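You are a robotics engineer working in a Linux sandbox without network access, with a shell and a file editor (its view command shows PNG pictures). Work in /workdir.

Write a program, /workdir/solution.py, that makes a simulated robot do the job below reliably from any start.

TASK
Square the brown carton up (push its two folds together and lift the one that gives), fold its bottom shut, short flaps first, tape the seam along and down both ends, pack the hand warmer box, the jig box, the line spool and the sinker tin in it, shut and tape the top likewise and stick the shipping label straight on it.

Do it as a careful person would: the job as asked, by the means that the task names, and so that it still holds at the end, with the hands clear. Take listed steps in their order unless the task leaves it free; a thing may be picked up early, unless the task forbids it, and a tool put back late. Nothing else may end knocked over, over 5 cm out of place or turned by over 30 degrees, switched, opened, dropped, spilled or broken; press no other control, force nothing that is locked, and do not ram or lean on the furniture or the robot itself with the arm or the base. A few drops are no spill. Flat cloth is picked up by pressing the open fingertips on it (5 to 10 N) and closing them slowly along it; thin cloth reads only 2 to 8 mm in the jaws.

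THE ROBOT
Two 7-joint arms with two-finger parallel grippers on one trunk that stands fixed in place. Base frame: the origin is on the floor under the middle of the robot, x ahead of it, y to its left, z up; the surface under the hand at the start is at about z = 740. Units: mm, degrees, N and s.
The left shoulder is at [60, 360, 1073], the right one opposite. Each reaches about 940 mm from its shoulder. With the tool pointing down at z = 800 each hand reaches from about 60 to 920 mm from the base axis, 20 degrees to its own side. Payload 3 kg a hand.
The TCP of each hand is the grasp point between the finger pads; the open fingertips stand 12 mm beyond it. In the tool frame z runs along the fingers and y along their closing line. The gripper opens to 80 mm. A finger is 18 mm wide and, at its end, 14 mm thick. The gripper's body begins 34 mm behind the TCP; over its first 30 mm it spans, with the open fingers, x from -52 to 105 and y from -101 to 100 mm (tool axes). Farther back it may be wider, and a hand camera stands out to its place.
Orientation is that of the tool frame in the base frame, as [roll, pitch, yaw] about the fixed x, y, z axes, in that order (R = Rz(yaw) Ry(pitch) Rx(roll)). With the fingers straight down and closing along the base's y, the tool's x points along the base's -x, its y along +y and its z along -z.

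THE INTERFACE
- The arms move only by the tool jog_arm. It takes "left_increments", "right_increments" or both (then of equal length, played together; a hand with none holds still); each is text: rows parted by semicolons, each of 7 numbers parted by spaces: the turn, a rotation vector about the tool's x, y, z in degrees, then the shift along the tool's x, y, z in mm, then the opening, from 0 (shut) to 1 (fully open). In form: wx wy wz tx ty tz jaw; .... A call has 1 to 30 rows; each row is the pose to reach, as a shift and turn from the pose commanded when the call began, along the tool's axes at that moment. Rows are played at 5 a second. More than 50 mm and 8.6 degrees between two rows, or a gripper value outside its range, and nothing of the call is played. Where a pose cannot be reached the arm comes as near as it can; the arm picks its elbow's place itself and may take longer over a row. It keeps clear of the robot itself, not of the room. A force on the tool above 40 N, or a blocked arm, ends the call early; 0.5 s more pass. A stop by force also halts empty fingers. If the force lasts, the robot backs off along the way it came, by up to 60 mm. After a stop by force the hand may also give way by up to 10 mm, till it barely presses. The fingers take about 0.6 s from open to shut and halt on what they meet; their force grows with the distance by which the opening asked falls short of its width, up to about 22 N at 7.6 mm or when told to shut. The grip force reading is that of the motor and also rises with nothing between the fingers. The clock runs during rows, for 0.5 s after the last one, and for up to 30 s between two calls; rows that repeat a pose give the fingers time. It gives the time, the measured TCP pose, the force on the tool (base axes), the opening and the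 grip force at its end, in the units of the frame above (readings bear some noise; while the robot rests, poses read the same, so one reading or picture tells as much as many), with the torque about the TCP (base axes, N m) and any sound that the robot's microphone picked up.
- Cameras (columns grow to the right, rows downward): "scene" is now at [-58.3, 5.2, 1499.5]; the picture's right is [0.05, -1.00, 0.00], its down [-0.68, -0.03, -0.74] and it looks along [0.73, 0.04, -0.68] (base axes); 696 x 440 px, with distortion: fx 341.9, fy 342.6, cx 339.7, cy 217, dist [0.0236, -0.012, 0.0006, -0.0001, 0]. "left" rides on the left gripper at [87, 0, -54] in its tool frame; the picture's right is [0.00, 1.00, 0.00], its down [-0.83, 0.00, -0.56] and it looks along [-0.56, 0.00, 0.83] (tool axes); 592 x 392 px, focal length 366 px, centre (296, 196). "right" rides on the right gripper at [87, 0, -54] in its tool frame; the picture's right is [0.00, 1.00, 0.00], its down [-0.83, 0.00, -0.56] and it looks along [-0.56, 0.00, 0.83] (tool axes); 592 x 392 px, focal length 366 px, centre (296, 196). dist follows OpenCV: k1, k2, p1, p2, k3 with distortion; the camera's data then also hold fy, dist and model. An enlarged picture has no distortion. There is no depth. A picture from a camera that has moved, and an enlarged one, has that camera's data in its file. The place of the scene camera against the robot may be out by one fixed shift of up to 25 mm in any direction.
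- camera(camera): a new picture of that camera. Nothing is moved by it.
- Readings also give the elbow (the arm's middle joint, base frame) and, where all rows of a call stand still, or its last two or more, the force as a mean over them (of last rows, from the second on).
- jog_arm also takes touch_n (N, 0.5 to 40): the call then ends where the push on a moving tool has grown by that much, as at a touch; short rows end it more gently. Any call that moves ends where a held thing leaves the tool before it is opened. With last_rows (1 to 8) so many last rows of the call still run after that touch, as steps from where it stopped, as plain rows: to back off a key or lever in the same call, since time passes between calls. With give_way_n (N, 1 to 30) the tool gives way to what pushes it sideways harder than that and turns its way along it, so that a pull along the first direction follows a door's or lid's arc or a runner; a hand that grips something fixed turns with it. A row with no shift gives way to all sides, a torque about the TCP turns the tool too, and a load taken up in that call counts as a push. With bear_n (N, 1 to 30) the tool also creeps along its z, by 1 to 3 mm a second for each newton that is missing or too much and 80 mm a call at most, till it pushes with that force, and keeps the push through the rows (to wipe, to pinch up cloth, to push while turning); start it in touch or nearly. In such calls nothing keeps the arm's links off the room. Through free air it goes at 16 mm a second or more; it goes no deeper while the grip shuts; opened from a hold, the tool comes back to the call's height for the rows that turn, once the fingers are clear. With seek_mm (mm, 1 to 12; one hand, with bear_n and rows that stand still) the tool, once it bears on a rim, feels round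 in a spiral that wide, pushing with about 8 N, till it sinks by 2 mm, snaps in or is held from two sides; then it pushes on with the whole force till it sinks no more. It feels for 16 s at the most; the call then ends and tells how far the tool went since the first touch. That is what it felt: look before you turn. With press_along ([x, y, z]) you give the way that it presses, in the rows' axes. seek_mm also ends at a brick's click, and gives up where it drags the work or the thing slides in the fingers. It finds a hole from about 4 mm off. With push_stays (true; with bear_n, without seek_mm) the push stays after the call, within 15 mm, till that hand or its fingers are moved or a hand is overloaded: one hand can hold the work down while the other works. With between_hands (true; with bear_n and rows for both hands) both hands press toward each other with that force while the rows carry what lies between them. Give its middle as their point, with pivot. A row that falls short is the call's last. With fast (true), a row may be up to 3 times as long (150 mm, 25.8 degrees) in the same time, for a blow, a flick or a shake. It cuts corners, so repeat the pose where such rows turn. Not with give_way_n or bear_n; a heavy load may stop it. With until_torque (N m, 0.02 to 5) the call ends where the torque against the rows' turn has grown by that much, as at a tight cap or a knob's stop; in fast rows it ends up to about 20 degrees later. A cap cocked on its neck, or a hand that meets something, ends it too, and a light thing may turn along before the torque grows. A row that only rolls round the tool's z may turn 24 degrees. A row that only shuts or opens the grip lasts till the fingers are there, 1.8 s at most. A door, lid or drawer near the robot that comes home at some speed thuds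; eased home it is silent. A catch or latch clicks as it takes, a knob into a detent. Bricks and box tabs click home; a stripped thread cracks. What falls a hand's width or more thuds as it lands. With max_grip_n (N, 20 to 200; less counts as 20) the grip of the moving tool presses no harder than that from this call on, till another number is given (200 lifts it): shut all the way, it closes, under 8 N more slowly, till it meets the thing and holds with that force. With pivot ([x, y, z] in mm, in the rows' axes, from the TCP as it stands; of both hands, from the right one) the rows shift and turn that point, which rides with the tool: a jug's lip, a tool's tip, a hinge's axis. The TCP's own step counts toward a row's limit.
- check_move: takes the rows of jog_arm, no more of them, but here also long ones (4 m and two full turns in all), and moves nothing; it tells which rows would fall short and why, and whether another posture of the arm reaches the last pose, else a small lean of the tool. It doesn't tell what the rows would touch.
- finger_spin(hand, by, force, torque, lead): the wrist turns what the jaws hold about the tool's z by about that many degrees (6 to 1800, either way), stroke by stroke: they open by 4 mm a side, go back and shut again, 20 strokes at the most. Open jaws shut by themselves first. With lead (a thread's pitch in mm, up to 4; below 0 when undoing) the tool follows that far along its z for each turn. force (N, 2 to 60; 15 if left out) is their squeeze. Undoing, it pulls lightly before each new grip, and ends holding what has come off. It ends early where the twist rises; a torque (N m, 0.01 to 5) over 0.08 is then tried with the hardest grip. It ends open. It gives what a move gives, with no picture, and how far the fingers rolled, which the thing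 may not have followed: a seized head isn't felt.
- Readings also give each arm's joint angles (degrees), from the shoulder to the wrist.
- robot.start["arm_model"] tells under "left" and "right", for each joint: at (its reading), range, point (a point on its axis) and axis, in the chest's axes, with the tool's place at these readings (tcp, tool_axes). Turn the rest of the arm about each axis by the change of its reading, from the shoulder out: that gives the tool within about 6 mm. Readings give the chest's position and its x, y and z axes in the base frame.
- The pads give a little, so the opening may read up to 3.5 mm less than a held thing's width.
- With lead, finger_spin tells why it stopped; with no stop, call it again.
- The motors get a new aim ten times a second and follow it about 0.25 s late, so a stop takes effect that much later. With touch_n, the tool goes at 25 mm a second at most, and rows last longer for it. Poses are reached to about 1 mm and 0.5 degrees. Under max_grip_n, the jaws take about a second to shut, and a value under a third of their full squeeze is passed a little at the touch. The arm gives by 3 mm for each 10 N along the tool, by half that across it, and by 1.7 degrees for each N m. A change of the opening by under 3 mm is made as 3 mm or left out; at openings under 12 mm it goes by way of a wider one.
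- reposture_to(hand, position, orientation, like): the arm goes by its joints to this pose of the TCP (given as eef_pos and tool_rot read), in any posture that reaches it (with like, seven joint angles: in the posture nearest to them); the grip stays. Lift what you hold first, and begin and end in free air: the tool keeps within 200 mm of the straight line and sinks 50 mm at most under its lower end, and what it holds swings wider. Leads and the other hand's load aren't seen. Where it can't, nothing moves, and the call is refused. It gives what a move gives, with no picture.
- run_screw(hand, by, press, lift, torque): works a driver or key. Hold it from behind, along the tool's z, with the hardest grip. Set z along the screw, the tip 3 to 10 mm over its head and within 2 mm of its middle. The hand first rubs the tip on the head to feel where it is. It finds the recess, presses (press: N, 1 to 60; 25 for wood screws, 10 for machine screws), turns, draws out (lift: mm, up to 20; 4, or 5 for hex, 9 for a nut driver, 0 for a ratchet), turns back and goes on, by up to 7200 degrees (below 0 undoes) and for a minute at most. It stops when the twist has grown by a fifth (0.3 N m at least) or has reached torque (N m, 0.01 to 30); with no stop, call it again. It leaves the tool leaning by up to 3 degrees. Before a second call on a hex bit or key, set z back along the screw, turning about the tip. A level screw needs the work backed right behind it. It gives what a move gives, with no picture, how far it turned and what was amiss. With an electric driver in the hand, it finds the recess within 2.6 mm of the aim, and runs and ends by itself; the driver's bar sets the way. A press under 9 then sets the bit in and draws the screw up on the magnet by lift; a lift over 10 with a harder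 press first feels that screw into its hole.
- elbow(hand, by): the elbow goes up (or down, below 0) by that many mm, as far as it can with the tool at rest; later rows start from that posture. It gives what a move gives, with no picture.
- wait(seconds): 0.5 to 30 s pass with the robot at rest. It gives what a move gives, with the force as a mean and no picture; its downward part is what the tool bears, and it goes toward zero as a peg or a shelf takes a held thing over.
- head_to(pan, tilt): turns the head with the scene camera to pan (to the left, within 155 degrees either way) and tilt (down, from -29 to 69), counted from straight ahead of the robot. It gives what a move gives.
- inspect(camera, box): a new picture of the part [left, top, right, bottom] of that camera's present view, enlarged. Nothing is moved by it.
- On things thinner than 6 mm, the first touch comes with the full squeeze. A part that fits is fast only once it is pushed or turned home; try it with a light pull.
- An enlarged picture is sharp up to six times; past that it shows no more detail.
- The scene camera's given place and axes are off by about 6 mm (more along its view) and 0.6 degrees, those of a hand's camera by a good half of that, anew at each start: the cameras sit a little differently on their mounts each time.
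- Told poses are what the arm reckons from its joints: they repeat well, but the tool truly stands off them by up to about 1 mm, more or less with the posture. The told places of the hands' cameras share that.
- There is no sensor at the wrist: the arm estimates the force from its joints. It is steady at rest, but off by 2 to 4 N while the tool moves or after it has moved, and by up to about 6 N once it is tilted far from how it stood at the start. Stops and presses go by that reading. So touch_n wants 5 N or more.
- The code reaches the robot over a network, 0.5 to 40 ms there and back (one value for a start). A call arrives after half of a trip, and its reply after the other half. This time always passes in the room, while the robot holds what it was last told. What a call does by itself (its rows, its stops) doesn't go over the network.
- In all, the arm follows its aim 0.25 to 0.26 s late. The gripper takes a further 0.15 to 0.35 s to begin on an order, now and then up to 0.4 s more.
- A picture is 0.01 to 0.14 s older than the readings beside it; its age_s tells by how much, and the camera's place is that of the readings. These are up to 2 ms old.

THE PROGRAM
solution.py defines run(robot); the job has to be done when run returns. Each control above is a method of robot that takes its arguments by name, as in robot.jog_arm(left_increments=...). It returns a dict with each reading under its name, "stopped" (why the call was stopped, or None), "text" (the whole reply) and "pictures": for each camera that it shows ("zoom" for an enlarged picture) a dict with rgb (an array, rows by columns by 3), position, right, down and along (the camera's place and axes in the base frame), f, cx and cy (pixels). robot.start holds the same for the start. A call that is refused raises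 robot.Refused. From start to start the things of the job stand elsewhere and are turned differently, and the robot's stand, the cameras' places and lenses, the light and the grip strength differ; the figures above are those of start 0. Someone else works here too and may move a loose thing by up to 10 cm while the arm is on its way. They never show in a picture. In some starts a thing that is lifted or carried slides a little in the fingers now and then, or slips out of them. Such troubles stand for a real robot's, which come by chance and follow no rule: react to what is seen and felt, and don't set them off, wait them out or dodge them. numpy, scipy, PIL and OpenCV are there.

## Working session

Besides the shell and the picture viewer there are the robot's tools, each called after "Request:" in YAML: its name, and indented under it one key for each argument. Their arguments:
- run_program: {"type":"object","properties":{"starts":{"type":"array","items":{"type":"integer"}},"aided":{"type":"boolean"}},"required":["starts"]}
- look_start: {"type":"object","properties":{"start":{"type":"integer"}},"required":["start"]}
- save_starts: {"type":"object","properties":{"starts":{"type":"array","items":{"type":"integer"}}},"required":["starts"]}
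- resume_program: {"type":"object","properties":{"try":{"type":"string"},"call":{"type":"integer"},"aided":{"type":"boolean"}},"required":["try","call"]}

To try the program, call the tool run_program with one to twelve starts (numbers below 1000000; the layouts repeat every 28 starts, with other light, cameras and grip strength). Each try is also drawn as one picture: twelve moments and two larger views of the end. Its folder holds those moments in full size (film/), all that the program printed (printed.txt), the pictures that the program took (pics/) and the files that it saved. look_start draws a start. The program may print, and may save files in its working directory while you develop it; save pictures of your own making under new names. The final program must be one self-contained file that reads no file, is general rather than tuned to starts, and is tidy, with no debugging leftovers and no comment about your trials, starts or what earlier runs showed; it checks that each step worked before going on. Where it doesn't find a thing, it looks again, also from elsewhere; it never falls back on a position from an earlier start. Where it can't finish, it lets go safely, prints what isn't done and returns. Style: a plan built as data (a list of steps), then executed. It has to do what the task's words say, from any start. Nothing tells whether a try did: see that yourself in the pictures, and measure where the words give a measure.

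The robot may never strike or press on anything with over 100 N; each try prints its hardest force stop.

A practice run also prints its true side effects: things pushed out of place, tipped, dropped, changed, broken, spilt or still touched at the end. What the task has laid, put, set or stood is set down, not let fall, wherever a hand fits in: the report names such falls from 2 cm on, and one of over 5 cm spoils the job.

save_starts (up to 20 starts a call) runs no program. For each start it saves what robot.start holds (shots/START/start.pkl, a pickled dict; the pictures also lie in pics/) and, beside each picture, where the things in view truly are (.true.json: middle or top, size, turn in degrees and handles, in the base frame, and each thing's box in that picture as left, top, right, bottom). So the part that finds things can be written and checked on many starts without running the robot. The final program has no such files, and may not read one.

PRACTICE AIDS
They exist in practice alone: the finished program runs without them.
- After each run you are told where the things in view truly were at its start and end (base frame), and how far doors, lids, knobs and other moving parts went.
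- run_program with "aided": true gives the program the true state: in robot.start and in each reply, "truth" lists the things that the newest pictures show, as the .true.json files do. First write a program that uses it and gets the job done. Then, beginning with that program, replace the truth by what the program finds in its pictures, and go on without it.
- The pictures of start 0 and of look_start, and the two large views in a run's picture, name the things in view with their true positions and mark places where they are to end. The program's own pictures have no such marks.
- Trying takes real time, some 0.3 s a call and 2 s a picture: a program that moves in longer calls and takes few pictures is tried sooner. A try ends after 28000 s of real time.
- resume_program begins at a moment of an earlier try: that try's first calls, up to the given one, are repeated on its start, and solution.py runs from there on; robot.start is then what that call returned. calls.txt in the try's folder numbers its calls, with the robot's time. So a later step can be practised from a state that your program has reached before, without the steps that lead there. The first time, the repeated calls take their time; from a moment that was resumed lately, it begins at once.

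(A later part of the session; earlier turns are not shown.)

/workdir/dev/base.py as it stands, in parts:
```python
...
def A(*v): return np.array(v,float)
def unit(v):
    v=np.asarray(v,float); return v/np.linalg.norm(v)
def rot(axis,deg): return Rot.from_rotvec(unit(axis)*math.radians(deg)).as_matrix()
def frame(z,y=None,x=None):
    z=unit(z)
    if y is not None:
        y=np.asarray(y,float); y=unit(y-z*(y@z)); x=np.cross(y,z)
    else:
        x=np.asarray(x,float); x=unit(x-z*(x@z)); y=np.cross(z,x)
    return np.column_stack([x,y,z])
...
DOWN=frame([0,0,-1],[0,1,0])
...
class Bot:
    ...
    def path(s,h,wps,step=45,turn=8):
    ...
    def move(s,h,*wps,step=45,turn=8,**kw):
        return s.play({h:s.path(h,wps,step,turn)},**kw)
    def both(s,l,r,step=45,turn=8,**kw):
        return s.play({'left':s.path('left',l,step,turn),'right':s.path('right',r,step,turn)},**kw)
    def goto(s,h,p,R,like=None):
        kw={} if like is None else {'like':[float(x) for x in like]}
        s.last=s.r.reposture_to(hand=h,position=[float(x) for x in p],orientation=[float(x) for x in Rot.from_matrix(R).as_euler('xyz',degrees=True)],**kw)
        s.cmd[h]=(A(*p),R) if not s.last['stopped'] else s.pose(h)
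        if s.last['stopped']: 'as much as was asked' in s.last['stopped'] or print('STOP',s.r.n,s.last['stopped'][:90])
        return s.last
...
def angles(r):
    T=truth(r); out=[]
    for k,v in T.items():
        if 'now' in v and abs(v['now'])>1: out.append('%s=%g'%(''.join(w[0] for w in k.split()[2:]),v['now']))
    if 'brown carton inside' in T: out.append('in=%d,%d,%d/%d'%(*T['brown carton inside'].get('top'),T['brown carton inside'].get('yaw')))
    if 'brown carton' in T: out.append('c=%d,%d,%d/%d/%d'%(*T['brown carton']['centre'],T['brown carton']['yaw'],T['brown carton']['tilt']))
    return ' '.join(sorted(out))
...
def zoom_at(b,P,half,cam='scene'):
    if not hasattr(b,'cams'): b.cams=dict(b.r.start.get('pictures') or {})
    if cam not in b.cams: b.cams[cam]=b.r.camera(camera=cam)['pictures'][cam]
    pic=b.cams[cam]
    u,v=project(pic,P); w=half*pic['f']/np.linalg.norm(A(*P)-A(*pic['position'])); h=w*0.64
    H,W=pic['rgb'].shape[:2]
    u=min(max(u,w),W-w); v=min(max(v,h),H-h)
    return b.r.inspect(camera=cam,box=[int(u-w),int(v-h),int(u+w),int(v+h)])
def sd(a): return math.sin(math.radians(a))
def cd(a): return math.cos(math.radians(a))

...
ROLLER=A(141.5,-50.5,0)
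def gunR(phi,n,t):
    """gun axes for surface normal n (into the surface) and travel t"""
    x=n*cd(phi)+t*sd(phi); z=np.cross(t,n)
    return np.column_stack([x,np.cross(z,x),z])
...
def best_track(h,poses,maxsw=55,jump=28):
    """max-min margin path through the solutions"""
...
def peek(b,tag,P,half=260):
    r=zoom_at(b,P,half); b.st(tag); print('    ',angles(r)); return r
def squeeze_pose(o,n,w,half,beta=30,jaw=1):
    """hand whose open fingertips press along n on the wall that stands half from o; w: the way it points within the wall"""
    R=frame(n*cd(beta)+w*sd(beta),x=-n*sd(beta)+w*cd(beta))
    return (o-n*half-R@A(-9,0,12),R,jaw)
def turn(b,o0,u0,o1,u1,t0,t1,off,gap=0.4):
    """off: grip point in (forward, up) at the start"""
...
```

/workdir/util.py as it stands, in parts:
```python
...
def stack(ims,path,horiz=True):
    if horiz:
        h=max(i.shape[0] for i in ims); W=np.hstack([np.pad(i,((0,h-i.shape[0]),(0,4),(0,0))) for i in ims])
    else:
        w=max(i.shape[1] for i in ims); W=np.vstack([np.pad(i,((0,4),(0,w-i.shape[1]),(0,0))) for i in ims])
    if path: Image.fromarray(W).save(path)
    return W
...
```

Request:
resume_program:
  try: "019_start6"
  call: 20
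  aided: true

```text
start 6: the program ran to its end; ended at 72 s after 16 calls; force stops 0; side effects: none; picture: runs/027_start6/film.png
truly, at the start (base frame, mm): hand warmer box middle [706.0, 147.0, 757.0], turned -56.0 degrees; brown carton inside top [655.0, -125.0, 818.0], turned -90.0 degrees; jig box middle [605.0, 282.0, 753.0], turned 141.0 degrees; line spool middle [577.0, 178.0, 752.0], turned -171.0 degrees; sinker tin middle [710.0, 272.0, 754.0], turned -8.0 degrees; shipping label middle [851.0, 89.0, 815.0], turned -100.0 degrees; brown carton back bottom flap middle [611.0, -275.0, 751.0], turned to 0.0 degrees (shut 90.0, open 0.0); brown carton front bottom flap middle [611.0, -125.0, 742.0], turned to 0.0 degrees (shut 90.0, open 0.0); brown carton left bottom flap middle [615.0, -100.0, 748.0], turned to 0.0 degrees (shut 90.0, open 0.0); brown carton back wall middle [700.0, -275.0, 751.0], turned to 178.0 degrees (shut 90.0, open 0.0); brown carton left wall middle [700.0, -100.0, 748.0], turned to 2.0 degrees (shut 90.0, open 0.0); brown carton back top flap middle [789.0, -275.0, 751.0], turned to 0.0 degrees (shut 90.0, open 0.0); brown carton left top flap middle [785.0, -100.0, 748.0], turned to 0.0 degrees (shut 90.0, open 0.0); brown carton front top flap middle [789.0, -125.0, 742.0], turned to 0.0 degrees (shut 90.0, open 0.0); blue tape gun middle [749.0, -461.0, 769.0], turned 6.0 degrees
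truly, at the end (base frame, mm): brown carton middle [667.0, -129.0, 742.0], turned -91.0 degrees; hand warmer box middle [706.0, 171.0, 757.0], turned -57.0 degrees; jig box middle [605.0, 282.0, 753.0], turned 141.0 degrees; line spool middle [577.0, 178.0, 752.0], turned -171.0 degrees; sinker tin middle [710.0, 272.0, 754.0], turned -8.0 degrees; shipping label middle [851.0, 90.0, 815.0], turned -101.0 degrees; brown carton left wall middle [669.0, -28.0, 819.0], turned to 89.5 degrees (shut 90.0, open 0.0); brown carton right wall middle [666.0, -231.0, 819.0], turned to 89.5 degrees (shut 90.0, open 0.0); brown carton back wall middle [667.0, -130.0, 895.0], turned to 90.5 degrees (shut 90.0, open 0.0); brown carton left bottom flap middle [584.0, -27.0, 819.0], turned to -0.0 degrees (shut 90.0, open 0.0); brown carton right bottom flap middle [581.0, -230.0, 818.0], turned to 0.0 degrees (shut 90.0, open 0.0); brown carton back bottom flap middle [578.0, -129.0, 895.0], turned to 0.0 degrees (shut 90.0, open 0.0); brown carton right top flap middle [751.0, -233.0, 818.0], turned to 0.0 degrees (shut 90.0, open 0.0); brown carton left top flap middle [753.0, -30.0, 819.0], turned to 1.1 degrees (shut 90.0, open 0.0); brown carton back top flap middle [756.0, -131.0, 896.0], turned to -1.2 degrees (shut 90.0, open 0.0); blue tape gun middle [749.0, -461.0, 769.0], turned 6.0 degrees
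truly, parts that move: brown carton back bottom flap turns from 90 (shut) to 0 (open) degrees: 0 at the start, 0 to 0 on the way, 0 at the end; brown carton front bottom flap turns from 90 (shut) to 0 (open) degrees: 0 at the start, 0 to 1.2 on the way, 1.2 at the end; brown carton left bottom flap turns from 90 (shut) to 0 (open) degrees: 0 at the start, 0 to 0 on the way, -0 at the end; brown carton back wall turns from 90 (shut) to 0 (open) degrees: 178 at the start, 87.8 to 178 on the way, 90.5 at the end; brown carton left wall turns from 90 (shut) to 0 (open) degrees: 2 at the start, 2 to 92.2 on the way, 89.5 at the end; brown carton back top flap turns from 90 (shut) to 0 (open) degrees: 0 at the start, -1.2 to 0 on the way, -1.2 at the end; brown carton left top flap turns from 90 (shut) to 0 (open) degrees: 0 at the start, 0 to 1.2 on the way, 1.1 at the end; brown carton front top flap turns from 90 (shut) to 0 (open) degrees: 0 at the start, 0 to 0.7 on the way, 0.7 at the end
left 34 [  46.   35.  -31.  104.  108.   61. -169.  -18.]
right 26 [ -55.   34.   56.  120.   68.   39. -173.   28.]
squeezed t62 L 701,-11,836 F1,11,-0 T-15,-17,23 g32/0 R 684,-247,837 F1,-8,-0 T-18,11,21 g32/0
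lifted t63 L 701,-11,851 F2,12,-1 T-17,-25,9 g32/0 R 685,-246,851 F1,-6,-1 T-17,19,3 g32/0
     btf=-1.2 bw=90.1 c=692,-128,742/-94/0 fbf=1.2 ltf=1.2 lw=89.9 rw=89.9
turned t66 L 661,-12,881 F-1,12,0 T19,-43,67 g32/0 R 660,-248,882 F0,-8,0 T-36,23,8 g32/0
     btf=-1.2 bw=91.9 c=667,-126,742/-91/0 fbf=1.2 in=623,-125,819/-91 ltf=1.1 lw=88.1 rw=88.1
down t68 L 660,-12,866 F1,13,1 T7,-29,31 g32/0 R 660,-248,867 F1,-11,-1 T6,28,36 g32/0
free t72 L 659,45,1015 F1,3,-0 T-7,-10,35 g32/0 R 658,-305,1016 F1,0,-0 T-20,29,31 g32/0
     btf=-1.2 bw=90.5 c=667,-129,742/-91/0 in=622,-128,818/-91 ltf=1.1 lw=89.5 rw=89.5
```

```bash
cd /workdir; grep -n squeez -B0 runs/027_start6/printed.txt; cat runs/027_start6/calls.txt | sed -n '25,29p' | cut -c1-60; cat > dev/d2.py <<'E'
def run(robot):
    b=Bot(robot); b.jaw={'left':.4,'right':.4}
    u=rot(Z,-4)@Y; f=np.cross(u,Z); o=A(693,-129,862)
    def F(): return A(*b.last['left_contact_force'])
    def test(tag,P,n,d,R,tip,jaw):
        p=P-R@A(*tip)
        b.move('left',(b.cmd['left'][0]-n*15,),(p-n*15,R,jaw),(p-n*4,),(None,),(None,)); F0=F()
        b.move('left',(p+n*(10 if n[2]==0 else 4),),(None,),(None,),step=3); p=b.cmd['left'][0]
        b.move('left',(p+d*10,),(None,),(None,),step=3); F1=F()-F0
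        b.move('left',(p+d*2,),(None,),(None,),step=3); F2=F()-F0
        print(tag,'N %.0f T %.1f %.1f'%(-F1@n,-F1@d,-F2@d))
    b.move('left',(b.cmd['left'][0]+u*15,)); b.move('right',(b.cmd['right'][0]+Z*24,))
    for be,t in ((25,0),(20,0),(15,0),(10,0),(20,40),(15,40),(10,40)):
        test('camdown %d/%d'%(be,t),o+u*102,-u,-Z,squeeze_pose(o,-u,-Z*cd(t)+f*sd(t),0,be)[1],(-9,0,12),.4)
    b.move('right',(b.cmd['right'][0]-u*30,)); b.move('left',(b.cmd['left'][0]+u*20,),(b.cmd['left'][0]+Z*120,))
    for be in (40,30,20):
        test('top %d'%be,A(693,-129,896.5),-Z,-f,squeeze_pose(o,-Z,-u,0,be)[1],(-9,0,12),.4)
E
cat dev/base.py dev/d2.py > solution.py
```

```text
3:squeezed t62 L 701,-11,836 F1,11,-0 T-15,-17,23 g32/0 R 684,-247,837 F1,-8,-0 T-18,11,21 g32/0
25 59.5 s jog_arm
26 60.8 s jog_arm
27 62.3 s jog_arm
28 63.2 s jog_arm
29 63.2 s camera
```

Request:
resume_program:
  try: "027_start6"
  call: 27
  aided: true

```text
start 6: the program ran to its end; ended at 139 s after 44 calls; force stops 0; side effects: none; picture: runs/028_start6/film.png
truly, at the start (base frame, mm): hand warmer box middle [706.0, 147.0, 757.0], turned -56.0 degrees; brown carton inside top [655.0, -125.0, 818.0], turned -90.0 degrees; jig box middle [605.0, 282.0, 753.0], turned 141.0 degrees; line spool middle [577.0, 178.0, 752.0], turned -171.0 degrees; sinker tin middle [710.0, 272.0, 754.0], turned -8.0 degrees; shipping label middle [851.0, 89.0, 815.0], turned -100.0 degrees; brown carton back bottom flap middle [611.0, -275.0, 751.0], turned to 0.0 degrees (shut 90.0, open 0.0); brown carton front bottom flap middle [611.0, -125.0, 742.0], turned to 0.0 degrees (shut 90.0, open 0.0); brown carton left bottom flap middle [615.0, -100.0, 748.0], turned to 0.0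 degrees (shut 90.0, open 0.0); brown carton back wall middle [700.0, -275.0, 751.0], turned to 178.0 degrees (shut 90.0, open 0.0); brown carton left wall middle [700.0, -100.0, 748.0], turned to 2.0 degrees (shut 90.0, open 0.0); brown carton back top flap middle [789.0, -275.0, 751.0], turned to 0.0 degrees (shut 90.0, open 0.0); brown carton left top flap middle [785.0, -100.0, 748.0], turned to 0.0 degrees (shut 90.0, open 0.0); brown carton front top flap middle [789.0, -125.0, 742.0], turned to 0.0 degrees (shut 90.0, open 0.0); blue tape gun middle [749.0, -461.0, 769.0], turned 6.0 degrees
truly, at the end (base frame, mm): brown carton middle [697.0, -122.0, 742.0], turned -87.0 degrees; hand warmer box middle [706.0, 171.0, 757.0], turned -57.0 degrees; jig box middle [605.0, 282.0, 753.0], turned 141.0 degrees; line spool middle [577.0, 178.0, 752.0], turned -171.0 degrees; sinker tin middle [710.0, 272.0, 754.0], turned -8.0 degrees; shipping label middle [851.0, 90.0, 815.0], turned -101.0 degrees; brown carton back wall middle [699.0, -156.0, 891.0], turned to 103.4 degrees (shut 90.0, open 0.0); brown carton right wall middle [703.0, -241.0, 816.0], turned to 76.6 degrees (shut 90.0, open 0.0); brown carton right bottom flap middle [618.0, -245.0, 816.0], turned to 0.1 degrees (shut 90.0, open 0.0); brown carton back bottom flap middle [610.0, -161.0, 891.0], turned to 0.1 degrees (shut 90.0, open 0.0); brown carton back top flap middle [787.0, -152.0, 892.0], turned to -0.9 degrees (shut 90.0, open 0.0); brown carton right top flap middle [788.0, -236.0, 816.0], turned to -0.0 degrees (shut 90.0, open 0.0); brown carton left wall middle [692.0, -37.0, 817.0], turned to 76.6 degrees (shut 90.0, open 0.0); brown carton left bottom flap middle [607.0, -42.0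, 817.0], turned to -0.0 degrees (shut 90.0, open 0.0); brown carton left top flap middle [777.0, -33.0, 817.0], turned to 1.1 degrees (shut 90.0, open 0.0); brown carton front bottom flap middle [608.0, -126.0, 742.0], turned to 0.9 degrees (shut 90.0, open 0.0)
truly, parts that move: brown carton back bottom flap turns from 90 (shut) to 0 (open) degrees: 0 at the start, 0 to 0.1 on the way, 0.1 at the end; brown carton front bottom flap turns from 90 (shut) to 0 (open) degrees: 0 at the start, 0 to 1.3 on the way, 0.9 at the end; brown carton left bottom flap turns from 90 (shut) to 0 (open) degrees: 0 at the start, 0 to 0 on the way, -0 at the end; brown carton back wall turns from 90 (shut) to 0 (open) degrees: 178 at the start, 87.8 to 178 on the way, 103.4 at the end; brown carton left wall turns from 90 (shut) to 0 (open) degrees: 2 at the start, 2 to 92.2 on the way, 76.6 at the end; brown carton back top flap turns from 90 (shut) to 0 (open) degrees: 0 at the start, -1.2 to 0 on the way, -0.9 at the end; brown carton left top flap turns from 90 (shut) to 0 (open) degrees: 0 at the start, 0 to 1.2 on the way, 1.1 at the end; brown carton front top flap turns from 90 (shut) to 0 (open) degrees: 0 at the start, 0 to 0.8 on the way, 0.8 at the end
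camdown 25/0 N 10 T -0.9 -1.5
camdown 20/0 N -5 T -0.3 -2.0
camdown 15/0 N 1 T 8.2 -1.6
camdown 10/0 N 1 T 4.2 -4.2
camdown 20/40 N -1 T -0.2 -2.8
camdown 15/40 N -1 T 5.0 0.6
camdown 10/40 N -0 T 1.6 -0.7
SHORT left [ 693. -128.  915.] [ 692. -118.  936.] 19.1 [-13.7, 98.8, 96.8, 71.6, -66.6, 62.8, -208.6] 
SHORT left [ 693. -128.  907.] [ 690. -126.  917.] 0.7 [-12.8, 99.4, 95.3, 71.0, -66.9, 61.1, -208.4] 
top 40 N -1 T -0.0 -2.4
SHORT left [ 693. -131.  915.] [ 687. -128.  930.] 16.4 [-11.8, 98.6, 97.7, 71.3, -73.3, 65.2, -208.6] 
SHORT left [ 693. -131.  907.] [ 688. -130.  917.] 0.4 [-11.4, 99.3, 96.8, 70.7, -73.5, 63.9, -208.8] 
top 30 N 0 T 2.2 -0.0
SHORT left [ 693. -133.  915.] [ 688. -129.  930.] 17.3 [-9.3, 98.7, 100.3, 69.0, -79.4, 70.8, -208.5] 
top 20 N -1 T 1.0 0.4
```

```bash
cd /workdir; python - <<'E'
s=open('dev/base.py').read()
s=s.replace('''half,beta=30,jaw=1):''','''half,beta=10,jaw=1):''').replace('''x=-n*sd(beta)+w*cd(beta))
    return (o-n*half-R@A(-9,0,12),R,jaw)''','''x=n*sd(beta)-w*cd(beta))
    return (o-n*half-R@A(9,0,12),R,jaw)''')
open('dev/base.py','w').write(s)
E
cat > dev/d2.py <<'E'
def run(robot):
    b=Bot(robot)
    turn(b,A(691,-129,818),rot(Z,-4)@Y,A(640,-110,867),Y,38,-52,(-10,32))
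E
cat dev/base.py dev/d2.py > solution.py
```

```text
(no output)
```

Request:
resume_program:
  try: "019_start6"
  call: 20
  aided: true

```text
start 6: the program ran to its end; ended at 67 s after 16 calls; force stops 0; side effects: none; picture: runs/029_start6/film.png
truly, at the start (base frame, mm): hand warmer box middle [706.0, 147.0, 757.0], turned -56.0 degrees; brown carton inside top [655.0, -125.0, 818.0], turned -90.0 degrees; jig box middle [605.0, 282.0, 753.0], turned 141.0 degrees; line spool middle [577.0, 178.0, 752.0], turned -171.0 degrees; sinker tin middle [710.0, 272.0, 754.0], turned -8.0 degrees; shipping label middle [851.0, 89.0, 815.0], turned -100.0 degrees; brown carton back bottom flap middle [611.0, -275.0, 751.0], turned to 0.0 degrees (shut 90.0, open 0.0); brown carton front bottom flap middle [611.0, -125.0, 742.0], turned to 0.0 degrees (shut 90.0, open 0.0); brown carton left bottom flap middle [615.0, -100.0, 748.0], turned to 0.0 degrees (shut 90.0, open 0.0); brown carton back wall middle [700.0, -275.0, 751.0], turned to 178.0 degrees (shut 90.0, open 0.0); brown carton left wall middle [700.0, -100.0, 748.0], turned to 2.0 degrees (shut 90.0, open 0.0); brown carton back top flap middle [789.0, -275.0, 751.0], turned to 0.0 degrees (shut 90.0, open 0.0); brown carton left top flap middle [785.0, -100.0, 748.0], turned to 0.0 degrees (shut 90.0, open 0.0); brown carton front top flap middle [789.0, -125.0, 742.0], turned to 0.0 degrees (shut 90.0, open 0.0); blue tape gun middle [749.0, -461.0, 769.0], turned 6.0 degrees
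truly, at the end (base frame, mm): brown carton middle [565.0, -115.0, 866.0], turned -91.0 degrees; hand warmer box middle [706.0, 171.0, 757.0], turned -57.0 degrees; brown carton inside top [641.0, -116.0, 911.0], turned -91.0 degrees; jig box middle [605.0, 282.0, 753.0], turned 141.0 degrees; line spool middle [577.0, 178.0, 752.0], turned -171.0 degrees; sinker tin middle [710.0, 272.0, 754.0], turned -8.0 degrees; shipping label middle [851.0, 90.0, 815.0], turned -101.0 degrees; brown carton right bottom flap middle [640.0, -214.0, 951.0], turned to 0.0 degrees (shut 90.0, open 0.0); brown carton left bottom flap middle [642.0, -10.0, 951.0], turned to -0.0 degrees (shut 90.0, open 0.0); brown carton right wall middle [640.0, -214.0, 866.0], turned to 92.8 degrees (shut 90.0, open 0.0); brown carton left wall middle [642.0, -10.0, 866.0], turned to 92.8 degrees (shut 90.0, open 0.0); brown carton back bottom flap middle [718.0, -109.0, 955.0], turned to 0.0 degrees (shut 90.0, open 0.0); brown carton front bottom flap middle [565.0, -115.0, 955.0], turned to 1.2 degrees (shut 90.0, open 0.0); brown carton back wall middle [718.0, -109.0, 866.0], turned to 87.2 degrees (shut 90.0, open 0.0); brown carton right top flap middle [640.0, -214.0, 782.0], turned to 0.0 degrees (shut 90.0, open 0.0); brown carton left top flap middle [642.0, -11.0, 782.0], turned to 1.1 degrees (shut 90.0, open 0.0)
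truly, parts that move: brown carton back bottom flap turns from 90 (shut) to 0 (open) degrees: 0 at the start, 0 to 0 on the way, 0 at the end; brown carton front bottom flap turns from 90 (shut) to 0 (open) degrees: 0 at the start, 0 to 1.2 on the way, 1.2 at the end; brown carton left bottom flap turns from 90 (shut) to 0 (open) degrees: 0 at the start, 0 to 0 on the way, -0 at the end; brown carton back wall turns from 90 (shut) to 0 (open) degrees: 178 at the start, 85.6 to 178 on the way, 87.2 at the end; brown carton left wall turns from 90 (shut) to 0 (open) degrees: 2 at the start, 2 to 94.4 on the way, 92.8 at the end; brown carton back top flap turns from 90 (shut) to 0 (open) degrees: 0 at the start, -1.2 to 0 on the way, -1.2 at the end; brown carton left top flap turns from 90 (shut) to 0 (open) degrees: 0 at the start, 0 to 1.2 on the way, 1.1 at the end; brown carton front top flap turns from 90 (shut) to 0 (open) degrees: 0 at the start, 0 to 0.7 on the way, 0.7 at the end
left 26 [ 28.  39. -17.  98. 104.  80.   7. -10.]
right 30 [-13.  30.   3. 111.  84.  83.   1.   1.]
squeezed t58 L 694,-12,844 F-1,13,0 T-18,-32,26 g32/0 R 678,-246,845 F2,-7,-0 T1,24,34 g32/0
lifted t59 L 694,-12,858 F1,12,-0 T5,-35,11 g32/0 R 678,-246,859 F3,-6,-2 T-4,34,36 g32/1
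     btf=-1.2 bw=86.5 c=691,-136,755/-97/0 fbf=1.2 ltf=1.2 lw=93.5 rw=93.5
turned t62 L 667,7,888 F-1,11,-1 T-6,-31,56 g32/0 R 667,-227,888 F2,-6,-2 T8,37,50 g32/0
     btf=-1.2 bw=85.6 c=565,-118,881/-91/90 in=641,-116,926/-91 ltf=1.2 lw=94.4 rw=94.4
down t64 L 669,6,875 F2,12,3 T-29,-26,31 g32/0 R 667,-228,873 F3,-9,0 T4,35,63 g32/0
free t67 L 666,64,1023 F0,3,0 T12,-28,36 g32/0 R 666,-283,1023 F2,1,-0 T-23,28,32 g32/0
     bw=87.2 c=565,-115,866/-91/90 fbf=1.2 in=641,-116,911/-91 ltf=1.1 lw=92.8 rw=92.8
```

```bash
cd /workdir; cat >> dev/base.py <<'E'

def short_pose(rim,inw,th,r,lean,side,gap=0):
    """rim: middle of the opening at the short creases; inw: inward direction; the inner open finger bears on the flap"""
    z=inw*sd(lean)-Z*cd(lean); yin=inw*cd(lean)+Z*sd(lean)
    R=frame(z,y=yin*side)
    e=inw*sd(th)+Z*cd(th); n=-inw*cd(th)+Z*sd(th)
    k=float(np.clip(0.5-(yin@n)*2.5,0,1))
    corners=[yin*40+z*12,yin*54+z*12]
    mid=corners[0]+(corners[1]-corners[0])*k
    low=min(c@n for c in corners)
    p=rim-inw*100+e*(r-mid@e)+n*(3.5+gap-low)
    return (p,R,1)
def short_flaps(b,rim,u,top=145,hold=2,look=True):
    def at(th,gap=0,up=0):
        r=np.interp(th,[0,90,145],[44,42,42]); lean=np.interp(th,[0,60,100,145],[20,25,22,6])
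        out=[short_pose(rim+Z*up,-u,th,r,lean,-1,gap),short_pose(rim+Z*up,u,th,r,lean,1,gap)]
        return out
    def go(*ps,**kw): b.both([p[0] for p in ps],[p[1] for p in ps],**kw)
    for i,h in enumerate(('left','right')):
        seq=[at(0,25,70)[i]]+[at(t)[i] for t in (0,45,90,145)]
        m,qs=best_track(h,[p[:2] for p in seq]); print(h,round(m),qs[0].round())
        b.move(h,(None,None,1)); b.goto(h,*seq[0][:2],like=qs[0][:7])
    go(at(0,15)); 
    for a0,a1 in ((-8,45),(45,90),(90,top)):
        go(*[at(t) for t in np.linspace(a0,a1,9)[1:]])
        if look: peek(b,a1,rim,200)
    b.last=b.r.wait(seconds=hold)
    go(*[at(t) for t in np.linspace(top,75,8)[1:]],at(75,20,70))
    return peek(b,'free',rim,200)
E
cat > dev/d2.py <<'E'
def run(robot):
    b=Bot(robot)
    short_flaps(b,A(641,-112,913),rot(Z,-1.5)@Y)
E
cat dev/base.py dev/d2.py > solution.py; tail -1 runs/029_start6/calls.txt
```

```text
36 67.4 s inspect
```

Request:
resume_program:
  try: "029_start6"
  call: 36
  aided: true

```text
start 6: the program ran to its end; ended at 89 s after 15 calls; force stops 0; side effects: none; picture: runs/030_start6/film.png
truly, at the start (base frame, mm): hand warmer box middle [706.0, 147.0, 757.0], turned -56.0 degrees; brown carton inside top [655.0, -125.0, 818.0], turned -90.0 degrees; jig box middle [605.0, 282.0, 753.0], turned 141.0 degrees; line spool middle [577.0, 178.0, 752.0], turned -171.0 degrees; sinker tin middle [710.0, 272.0, 754.0], turned -8.0 degrees; shipping label middle [851.0, 89.0, 815.0], turned -100.0 degrees; brown carton back bottom flap middle [611.0, -275.0, 751.0], turned to 0.0 degrees (shut 90.0, open 0.0); brown carton front bottom flap middle [611.0, -125.0, 742.0], turned to 0.0 degrees (shut 90.0, open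 0.0); brown carton left bottom flap middle [615.0, -100.0, 748.0], turned to 0.0 degrees (shut 90.0, open 0.0); brown carton back wall middle [700.0, -275.0, 751.0], turned to 178.0 degrees (shut 90.0, open 0.0); brown carton left wall middle [700.0, -100.0, 748.0], turned to 2.0 degrees (shut 90.0, open 0.0); brown carton back top flap middle [789.0, -275.0, 751.0], turned to 0.0 degrees (shut 90.0, open 0.0); brown carton left top flap middle [785.0, -100.0, 748.0], turned to 0.0 degrees (shut 90.0, open 0.0); brown carton front top flap middle [789.0, -125.0, 742.0], turned to 0.0 degrees (shut 90.0, open 0.0); blue tape gun middle [749.0, -461.0, 769.0], turned 6.0 degrees
truly, at the end (base frame, mm): brown carton middle [565.0, -110.0, 866.0], turned -90.0 degrees; hand warmer box middle [706.0, 171.0, 757.0], turned -57.0 degrees; brown carton inside top [642.0, -110.0, 911.0], turned -90.0 degrees; jig box middle [605.0, 282.0, 753.0], turned 141.0 degrees; line spool middle [577.0, 178.0, 752.0], turned -171.0 degrees; sinker tin middle [710.0, 272.0, 754.0], turned -8.0 degrees; shipping label middle [851.0, 90.0, 815.0], turned -101.0 degrees; brown carton right bottom flap middle [642.0, -177.0, 922.0], turned to 77.5 degrees (shut 90.0, open 0.0); brown carton left bottom flap middle [641.0, -47.0, 922.0], turned to 77.4 degrees (shut 90.0, open 0.0); brown carton front bottom flap middle [566.0, -110.0, 955.0], turned to 1.2 degrees (shut 90.0, open 0.0); brown carton back bottom flap middle [719.0, -115.0, 955.0], turned to 0.0 degrees (shut 90.0, open 0.0); brown carton right wall middle [641.0, -214.0, 866.0], turned to 88.2 degrees (shut 90.0, open 0.0); brown carton left wall middle [642.0, -10.0, 866.0], turned to 88.2 degrees (shut 90.0, open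 0.0); brown carton back wall middle [719.0, -115.0, 866.0], turned to 91.8 degrees (shut 90.0, open 0.0); brown carton right top flap middle [641.0, -214.0, 782.0], turned to 0.0 degrees (shut 90.0, open 0.0); brown carton left top flap middle [642.0, -11.0, 782.0], turned to 1.1 degrees (shut 90.0, open 0.0)
truly, parts that move: brown carton back bottom flap turns from 90 (shut) to 0 (open) degrees: 0 at the start, 0 to 0 on the way, 0 at the end; brown carton front bottom flap turns from 90 (shut) to 0 (open) degrees: 0 at the start, 0 to 1.2 on the way, 1.2 at the end; brown carton left bottom flap turns from 90 (shut) to 0 (open) degrees: 0 at the start, 0 to 137.7 on the way, 77.4 at the end; brown carton back wall turns from 90 (shut) to 0 (open) degrees: 178 at the start, 85.6 to 178 on the way, 91.8 at the end; brown carton left wall turns from 90 (shut) to 0 (open) degrees: 2 at the start, 2 to 94.4 on the way, 88.2 at the end; brown carton back top flap turns from 90 (shut) to 0 (open) degrees: 0 at the start, -1.2 to 0 on the way, -1.2 at the end; brown carton left top flap turns from 90 (shut) to 0 (open) degrees: 0 at the start, 0 to 1.2 on the way, 1.1 at the end; brown carton front top flap turns from 90 (shut) to 0 (open) degrees: 0 at the start, 0 to 0.7 on the way, 0.7 at the end
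left 55 [ 22.  18.   0. 105.  24.  52.   7.   0.]
right 54 [  2.   8.  -0. 117.  24.  56. -11.  -0.]
45 t80 L 646,17,936 F0,7,2 T-31,-1,14 g79/0 R 639,-241,936 F1,-5,2 T17,9,-6 g79/0
     bw=91.3 c=566,-110,866/-91/90 fbf=1.2 in=642,-111,911/-91 lbf=40.7 ltf=1.1 lw=88.7 rbf=40.5 rw=88.7
90 t82 L 645,-12,915 F-1,6,4 T-46,-18,21 g79/0 R 639,-212,915 F0,-1,3 T4,18,-4 g80/0
     bw=91.4 c=565,-110,866/-90/90 fbf=1.2 in=642,-111,911/-90 lbf=84.1 ltf=1.1 lw=88.6 rbf=84.4 rw=88.6
145 t84 L 644,0,891 F1,-3,2 T-25,-6,3 g80/2 R 638,-224,890 F-0,5,2 T-13,-9,2 g80/1
     bw=91.6 c=565,-110,866/-90/90 fbf=1.2 in=641,-110,911/-90 lbf=137.1 ltf=1.1 lw=88.4 rbf=137.2 rw=88.4
free t89 L 643,-4,1011 F-1,1,-2 T-25,-27,17 g79/0 R 638,-220,1010 F1,1,-0 T-15,16,-9 g80/0
     bw=91.8 c=565,-110,866/-90/90 fbf=1.2 in=642,-110,911/-90 lbf=77.4 ltf=1.1 lw=88.2 rbf=77.5 rw=88.2
```

```bash
cd /workdir; cat >> dev/base.py <<'E'

def long_pose(rim,inw,away,th,r,lean=32,gap=0,side=12):
    """shut fingers on the long flap; away: the way along the seam that the hand leans"""
    z=unit(inw*sd(lean)-Z*cd(lean)); z=z*cd(side)-away*sd(side)
    R=frame(z,x=-(inw*cd(lean)+Z*sd(lean)))
    e=inw*sd(th)+Z*cd(th); n=-inw*cd(th)+Z*sd(th)
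    cs=[R@A(x,y,12) for x in (-9,9) for y in (-14,14)]
    low=min(c@n for c in cs); k=float(np.clip((R[:,0]@n)*-3,-1,1)); mid=R@A(9*k,0,12)
    p=rim+Z*4-inw*75+e*(r-mid@e)+n*(3.5+gap-low)+away*(-(mid@away)-10)
    return (p,R,0)
def long_at(rim,u,th,gap=0,up=0):
    f=np.cross(u,Z); r=np.interp(th,[0,90],[54,48])
    return [long_pose(rim+Z*up,f,u,th,r,gap=gap),long_pose(rim+Z*up,-f,-u,th,r,gap=gap)]
E
cat > dev/d2.py <<'E'
def run(robot):
    b=Bot(robot); rim=A(642,-112,913); u=Y
    at=lambda *a,**k:long_at(rim,u,*a,**k)
    def go(*ps,**kw): b.both([p[0] for p in ps],[p[1] for p in ps],**kw)
    b.both([(b.cmd['left'][0]+A(0,120,60),None,0)],[(b.cmd['right'][0]+A(0,-120,60),None,0)])
    for i,h in enumerate(('left','right')):
        seq=[at(0,25,70)[i]]+[at(t)[i] for t in (0,45,90)]
        m,qs=best_track(h,[p[:2] for p in seq]); print(h,round(m),qs[0].round())
        b.goto(h,*seq[0][:2],like=qs[0][:7])
    go(at(0,15))
    for a0,a1 in ((-8,25),(25,60),(60,98)):
        go(*[at(t) for t in np.linspace(a0,a1,9)[1:]]); peek(b,a1,rim,200)
    for hold in (0,30,60):
        for k in range(hold//30): b.r.wait(seconds=30)
        go(*[at(t) for t in np.linspace(98,15,9)[1:]]); print(hold,angles(zoom_at(b,rim,200)))
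        if hold<60: go(*[at(t) for t in np.linspace(15,98,9)[1:]])
E
cat dev/base.py dev/d2.py > solution.py; tail -1 runs/030_start6/calls.txt
```

```text
51 89.2 s inspect
```

Request:
resume_program:
  try: "030_start6"
  call: 51
  aided: true

```text
start 6: the program crashed; ended at 93 s after 2 calls; force stops 0; side effects: none; picture: runs/031_start6/film.png
truly, at the start (base frame, mm): hand warmer box middle [706.0, 147.0, 757.0], turned -56.0 degrees; brown carton inside top [655.0, -125.0, 818.0], turned -90.0 degrees; jig box middle [605.0, 282.0, 753.0], turned 141.0 degrees; line spool middle [577.0, 178.0, 752.0], turned -171.0 degrees; sinker tin middle [710.0, 272.0, 754.0], turned -8.0 degrees; shipping label middle [851.0, 89.0, 815.0], turned -100.0 degrees; brown carton back bottom flap middle [611.0, -275.0, 751.0], turned to 0.0 degrees (shut 90.0, open 0.0); brown carton front bottom flap middle [611.0, -125.0, 742.0], turned to 0.0 degrees (shut 90.0, open 0.0); brown carton left bottom flap middle [615.0, -100.0, 748.0], turned to 0.0 degrees (shut 90.0, open 0.0); brown carton back wall middle [700.0, -275.0, 751.0], turned to 178.0 degrees (shut 90.0, open 0.0); brown carton left wall middle [700.0, -100.0, 748.0], turned to 2.0 degrees (shut 90.0, open 0.0); brown carton back top flap middle [789.0, -275.0, 751.0], turned to 0.0 degrees (shut 90.0, open 0.0); brown carton left top flap middle [785.0, -100.0, 748.0], turned to 0.0 degrees (shut 90.0, open 0.0); brown carton front top flap middle [789.0, -125.0, 742.0], turned to 0.0 degrees (shut 90.0, open 0.0); blue tape gun middle [749.0, -461.0, 769.0], turned 6.0 degrees
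truly, at the end (base frame, mm): brown carton middle [565.0, -110.0, 866.0], turned -90.0 degrees; hand warmer box middle [706.0, 171.0, 757.0], turned -57.0 degrees; brown carton inside top [642.0, -110.0, 911.0], turned -90.0 degrees; jig box middle [605.0, 282.0, 753.0], turned 141.0 degrees; line spool middle [577.0, 178.0, 752.0], turned -171.0 degrees; sinker tin middle [710.0, 272.0, 754.0], turned -8.0 degrees; shipping label middle [851.0, 90.0, 815.0], turned -101.0 degrees; brown carton front bottom flap middle [566.0, -110.0, 955.0], turned to 1.2 degrees (shut 90.0, open 0.0); brown carton right bottom flap middle [642.0, -177.0, 922.0], turned to 77.5 degrees (shut 90.0, open 0.0); brown carton left bottom flap middle [641.0, -47.0, 922.0], turned to 77.4 degrees (shut 90.0, open 0.0); brown carton back bottom flap middle [719.0, -115.0, 955.0], turned to 0.0 degrees (shut 90.0, open 0.0); brown carton right wall middle [641.0, -214.0, 866.0], turned to 88.2 degrees (shut 90.0, open 0.0); brown carton left wall middle [642.0, -10.0, 866.0], turned to 88.2 degrees (shut 90.0, open 0.0); brown carton back wall middle [719.0, -115.0, 866.0], turned to 91.8 degrees (shut 90.0, open 0.0); brown carton front top flap middle [566.0, -110.0, 778.0], turned to 0.9 degrees (shut 90.0, open 0.0); brown carton right top flap middle [641.0, -214.0, 782.0], turned to 0.0 degrees (shut 90.0, open 0.0)
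truly, parts that move: brown carton back bottom flap turns from 90 (shut) to 0 (open) degrees: 0 at the start, 0 to 0 on the way, 0 at the end; brown carton front bottom flap turns from 90 (shut) to 0 (open) degrees: 0 at the start, 0 to 1.2 on the way, 1.2 at the end; brown carton left bottom flap turns from 90 (shut) to 0 (open) degrees: 0 at the start, 0 to 137.7 on the way, 77.4 at the end; brown carton back wall turns from 90 (shut) to 0 (open) degrees: 178 at the start, 87.2 to 178 on the way, 91.8 at the end; brown carton left wall turns from 90 (shut) to 0 (open) degrees: 2 at the start, 2 to 92.8 on the way, 88.2 at the end; brown carton back top flap turns from 90 (shut) to 0 (open) degrees: 0 at the start, 0 to 0 on the way, 0 at the end; brown carton left top flap turns from 90 (shut) to 0 (open) degrees: 0 at the start, 0 to 1.1 on the way, 1.1 at the end; brown carton front top flap turns from 90 (shut) to 0 (open) degrees: 0 at the start, 0 to 0.9 on the way, 0.9 at the end
left 47 [ 71.  12. -26. 119. -25.  21.  65.  -5.]
Traceback (most recent call last):
  File "solution.py", line 280, in run
    m,qs=best_track(h,[p[:2] for p in seq]); print(h,round(m),qs[0].round())
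                                                              ~~^^^
IndexError: list index out of range
```

```bash
cd /workdir; cat > dev/k2.py <<'E'
import sys; sys.path.insert(0,'/workdir/dev')
from base import *
def gun_path(W,t,H,Tg,Rt):
    top=A(*W,740+H); out=[]
    for s,dz,psi in [(-140,-60,30),(-115,-55,30),(-115,12,30),(-60,12,10),(0,12,-10),(60,12,-30),(115,12,-50),(115,-55,-55),(135,-60,-35)]:
        R=gunR(psi,-Z,t); o=top+t*s+Z*dz-R@ROLLER; out.append((o+R@Tg,R@Rt))
    return out
G={'g0':(A(-45,-16,-4),DOWN),'g20':(A(-45,-16,-4),frame([sd(20),0,-cd(20)],y=Y)),'g45':(A(-130,-16,0),frame([sd(45),0,-cd(45)],y=-Y))}
for W in ([530,-100],[600,-100],[670,-100]):
  for a in (90,110,125,140,160,180):
    u=rot(Z,a)@X; out=[]
    for H in (173,101):
        rim=A(*W,740+H)
        def at(th,gap=0,up=0):
            r=np.interp(th,[0,90,145],[44,42,42]); lean=np.interp(th,[0,60,100,145],[20,25,22,6])
            return [short_pose(rim+Z*up,-u,th,r,lean,-1,gap),short_pose(rim+Z*up,u,th,r,lean,1,gap)]
        s=[best_track(h,[p[i][:2] for p in (at(0,20,50),at(0),at(90),at(150))])[0] for i,h in enumerate(('left','right'))]
        def la(th,gap=0,up=0):
            f=np.cross(u,Z); r=np.interp(th,[0,90],[54,48])
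            return [long_pose(rim+Z*up,-f,u,th,r,gap=gap,side=0),long_pose(rim+Z*up,f,-u,th,r,gap=gap,side=0)]
        l=[best_track(h,[p[i][:2] for p in (la(0,20,40),la(0),la(90))])[0] for i,h in enumerate(('left','right'))]
        g=[best_track('right',gun_path(W,u,H+8,*G[k]))[0] for k in G]
        out.append('S%3.0f%4.0f L%3.0f%4.0f G%3.0f%4.0f%4.0f |'%(*s,*l,*g))
    print(W,a,*out)
E
python dev/k2.py
```

```text
[530, -100] 90 S 45  37 L-99  22 G-11   0 -40 | S 44  36 L-99  20 G-11 -11 -40 |
[530, -100] 110 S 34  45 L-99  15 G-13   6  32 | S 33  46 L 19  21 G-11   6  20 |
[530, -100] 125 S 29  51 L 43  15 G-13  14  33 | S 29  52 L 47  22 G-11   7   5 |
[530, -100] 140 S 28  55 L 55  17 G-14  -5  21 | S 27  55 L 55  16 G-11 -11   2 |
[530, -100] 160 S 26  48 L 55  26 G  2 -12 -40 | S 30  52 L 55  24 G  2 -40 -40 |
[530, -100] 180 S 29  28 L 50  36 G-40 -40 -99 | S 32  35 L 49  36 G-40 -40 -99 |
[600, -100] 90 S 55  48 L-99  30 G-12   1 -40 | S 55  48 L-99  28 G-11  -8 -40 |
[600, -100] 110 S 44  55 L-99  26 G-14   8  38 | S 43  55 L-99  27 G-11   8  23 |
[600, -100] 125 S 38  55 L-99  25 G-13   8  40 | S 38  55 L-99  27 G-11  10  27 |
[600, -100] 140 S 36  44 L 39  29 G-14  -6 -40 | S 35  48 L 43  28 G-11 -13 -40 |
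[600, -100] 160 S 30 -99 L 56  37 G 11 -40 -99 | S 33  15 L 55  36 G 10 -40 -99 |
[600, -100] 180 S 24 -99 L 55  48 G-99 -99 -99 | S 26 -99 L 55  47 G-99 -99 -99 |
[670, -100] 90 S 55  55 L-99  40 G-13   3 -99 | S 55  55 L-99  38 G-11  -6 -99 |
[670, -100] 110 S 55  55 L-99  36 G-40   9  42 | S 53  55 L-99  37 G-12   8  34 |
[670, -100] 125 S 48  37 L-99  37 G-10  -1  40 | S 47  42 L-99  37 G-12  -6  26 |
[670, -100] 140 S 44 -99 L-99  40 G -7  -6 -99 | S 43 -99 L-99  40 G -8 -14 -99 |
[670, -100] 160 S 32 -99 L 45  49 G-40 -99 -99 | S 35 -99 L 46  48 G-40 -99 -99 |
[670, -100] 180 S 18 -99 L 55  55 G-99 -99 -99 | S 19 -99 L 53  55 G-99 -99 -99 |
```

```bash
cd /workdir; cat >> dev/base.py <<'E'

def boxpts(lo,hi,d=14):
    g=np.stack(np.meshgrid(*[np.linspace(a,b,max(2,int((b-a)/d)+2)) for a,b in zip(lo,hi)],indexing='ij'),-1).reshape(-1,3)
    return g[((g==lo)|(g==hi)).any(1)]
def hand_boxes(jaw):
    j=40*jaw
    return [((-9,j,-6),(9,j+14,12)),((-9,-j-14,-6),(9,-j,12)),((-10,j,-34),(10,j+25,-6)),((-10,-j-25,-34),(10,-j,-6)),((-20,-101,-108),(20,101,-34)),((-52,-17,-82),(-20,17,-44)),((20,-15,-82),(105,15,-48)),((-44,-44,-215),(44,44,-108))]
def hand_pts(p,R,jaw): return p+np.vstack([boxpts(lo,hi) for lo,hi in hand_boxes(jaw)])@R.T
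def hand_gap(a,b):
    P=(hand_pts(*a)-b[0])@b[1]
    return min(np.linalg.norm(np.maximum(0,np.maximum(A(*lo)-P,P-A(*hi))),axis=1).min() for lo,hi in hand_boxes(b[2]))
def long2(rim,inw,away,th,r,lean=30,roll=10,cam=1,gap=0,s=6):
    """open jaws across the seam, the inner finger on the flap; cam=1: camera on the side the hand leans to"""
    z=inw*sd(roll)-Z*cd(roll); yin=inw*cd(roll)+Z*sd(roll)
    x=(away*cd(lean)+z*sd(lean))*cam; z=z*cd(lean)-away*sd(lean)
    R=frame(z,x=x); sy=np.sign(R[:,1]@yin)
    e=inw*sd(th)+Z*cd(th); n=-inw*cd(th)+Z*sd(th)
    cs=[R@A(x,y*sy,12) for x in (-9,9) for y in (40,54)]
    low=min(c@n for c in cs); k=float(np.clip(0.5-(yin@n)*2.5,0,1)); mid=R@A(0,(40+14*k)*sy,12)
    p=rim+Z*4-inw*75+e*(r-mid@e)+n*(3.5+gap-low)+away*(s-mid@away)
    return (p,R,1)
E
cat > dev/k2.py <<'E'
import sys; sys.path.insert(0,'/workdir/dev')
from base import *
rim=A(600,-100,913)
for lean,roll,cam in [(30,10,1),(30,20,1),(25,20,1),(30,10,-1),(40,10,-1),(40,20,-1)]:
    gs=[hand_gap(long2(rim,-X,Y,th,np.interp(th,[0,90],[56,48]),lean,roll,cam,s=3),long2(rim,X,-Y,th,np.interp(th,[0,90],[56,48]),lean,roll,cam,s=3)) for th in (45,70,95)]
    print(lean,roll,cam,np.round(gs))
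    for Wx in (550,650):
      out=[]
      for a in (90,105,120):
        u=rot(Z,a)@X; f=np.cross(u,Z); rim2=A(Wx,-100,913)
        for far in (1,-1):
            ms=[best_track(h,[long2(rim2+Z*up,f*sg,u*aw,th,52,lean,roll,cam,gap)[:2] for th,gap,up in ((0,20,40),(0,0,0),(45,0,0),(90,0,0))])[0] for h,sg,aw in (('left',-far,1),('right',far,-1))]
            out.append('%d%s %3.0f %3.0f |'%(a,'LF' if far>0 else 'RF',*ms))
      print('   ',Wx,*out)
E
python dev/k2.py
```

```text
30 10 1 [21. 17. 13.]
    550 90LF  38  17 | 90RF  39  55 | 105LF  55  20 | 105RF  42  49 | 120LF  55  26 | 120RF  45  38 |
    650 90LF -99  32 | 90RF  50  18 | 105LF   6  35 | 105RF  49 -99 | 120LF  45  42 | 120RF  46 -99 |
30 20 1 [37. 17. 17.]
    550 90LF  23  13 | 90RF  37  52 | 105LF  50  14 | 105RF  42  37 | 120LF  55  21 | 120RF  47  17 |
    650 90LF -99  28 | 90RF  47 -99 | 105LF -99  30 | 105RF  43 -99 | 120LF  38  37 | 120RF  48 -99 |
25 20 1 [33.  9.  9.]
    550 90LF  11  14 | 90RF  37  49 | 105LF  45  14 | 105RF  44  34 | 120LF  55  20 | 120RF  51  15 |
    650 90LF -99  29 | 90RF  46 -99 | 105LF -99  31 | 105RF  46 -99 | 120LF  29  36 | 120RF  50 -99 |
30 10 -1 [21. 17. 13.]
    550 90LF  20  17 | 90RF  34  36 | 105LF  16  20 | 105RF  41  41 | 120LF  20  26 | 120RF  45  38 |
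    650 90LF -99  32 | 90RF  36  17 | 105LF -99  35 | 105RF  30 -99 | 120LF  12  42 | 120RF  44 -99 |
40 10 -1 [37. 35. 17.]
    550 90LF  26  15 | 90RF  37  40 | 105LF  22  20 | 105RF  32  44 | 120LF  19  28 | 120RF  42  38 |
    650 90LF -99  31 | 90RF  48  26 | 105LF  12  37 | 105RF  34 -99 | 120LF  12  45 | 120RF  39 -99 |
40 20 -1 [48. 35. 24.]
    550 90LF  18  16 | 90RF  38  34 | 105LF  16  14 | 105RF  40  37 | 120LF  16  24 | 120RF  44  21 |
    650 90LF -99  27 | 90RF  44 -99 | 105LF  -0  31 | 105RF  38 -99 | 120LF   9  40 | 120RF  43 -99 |
```

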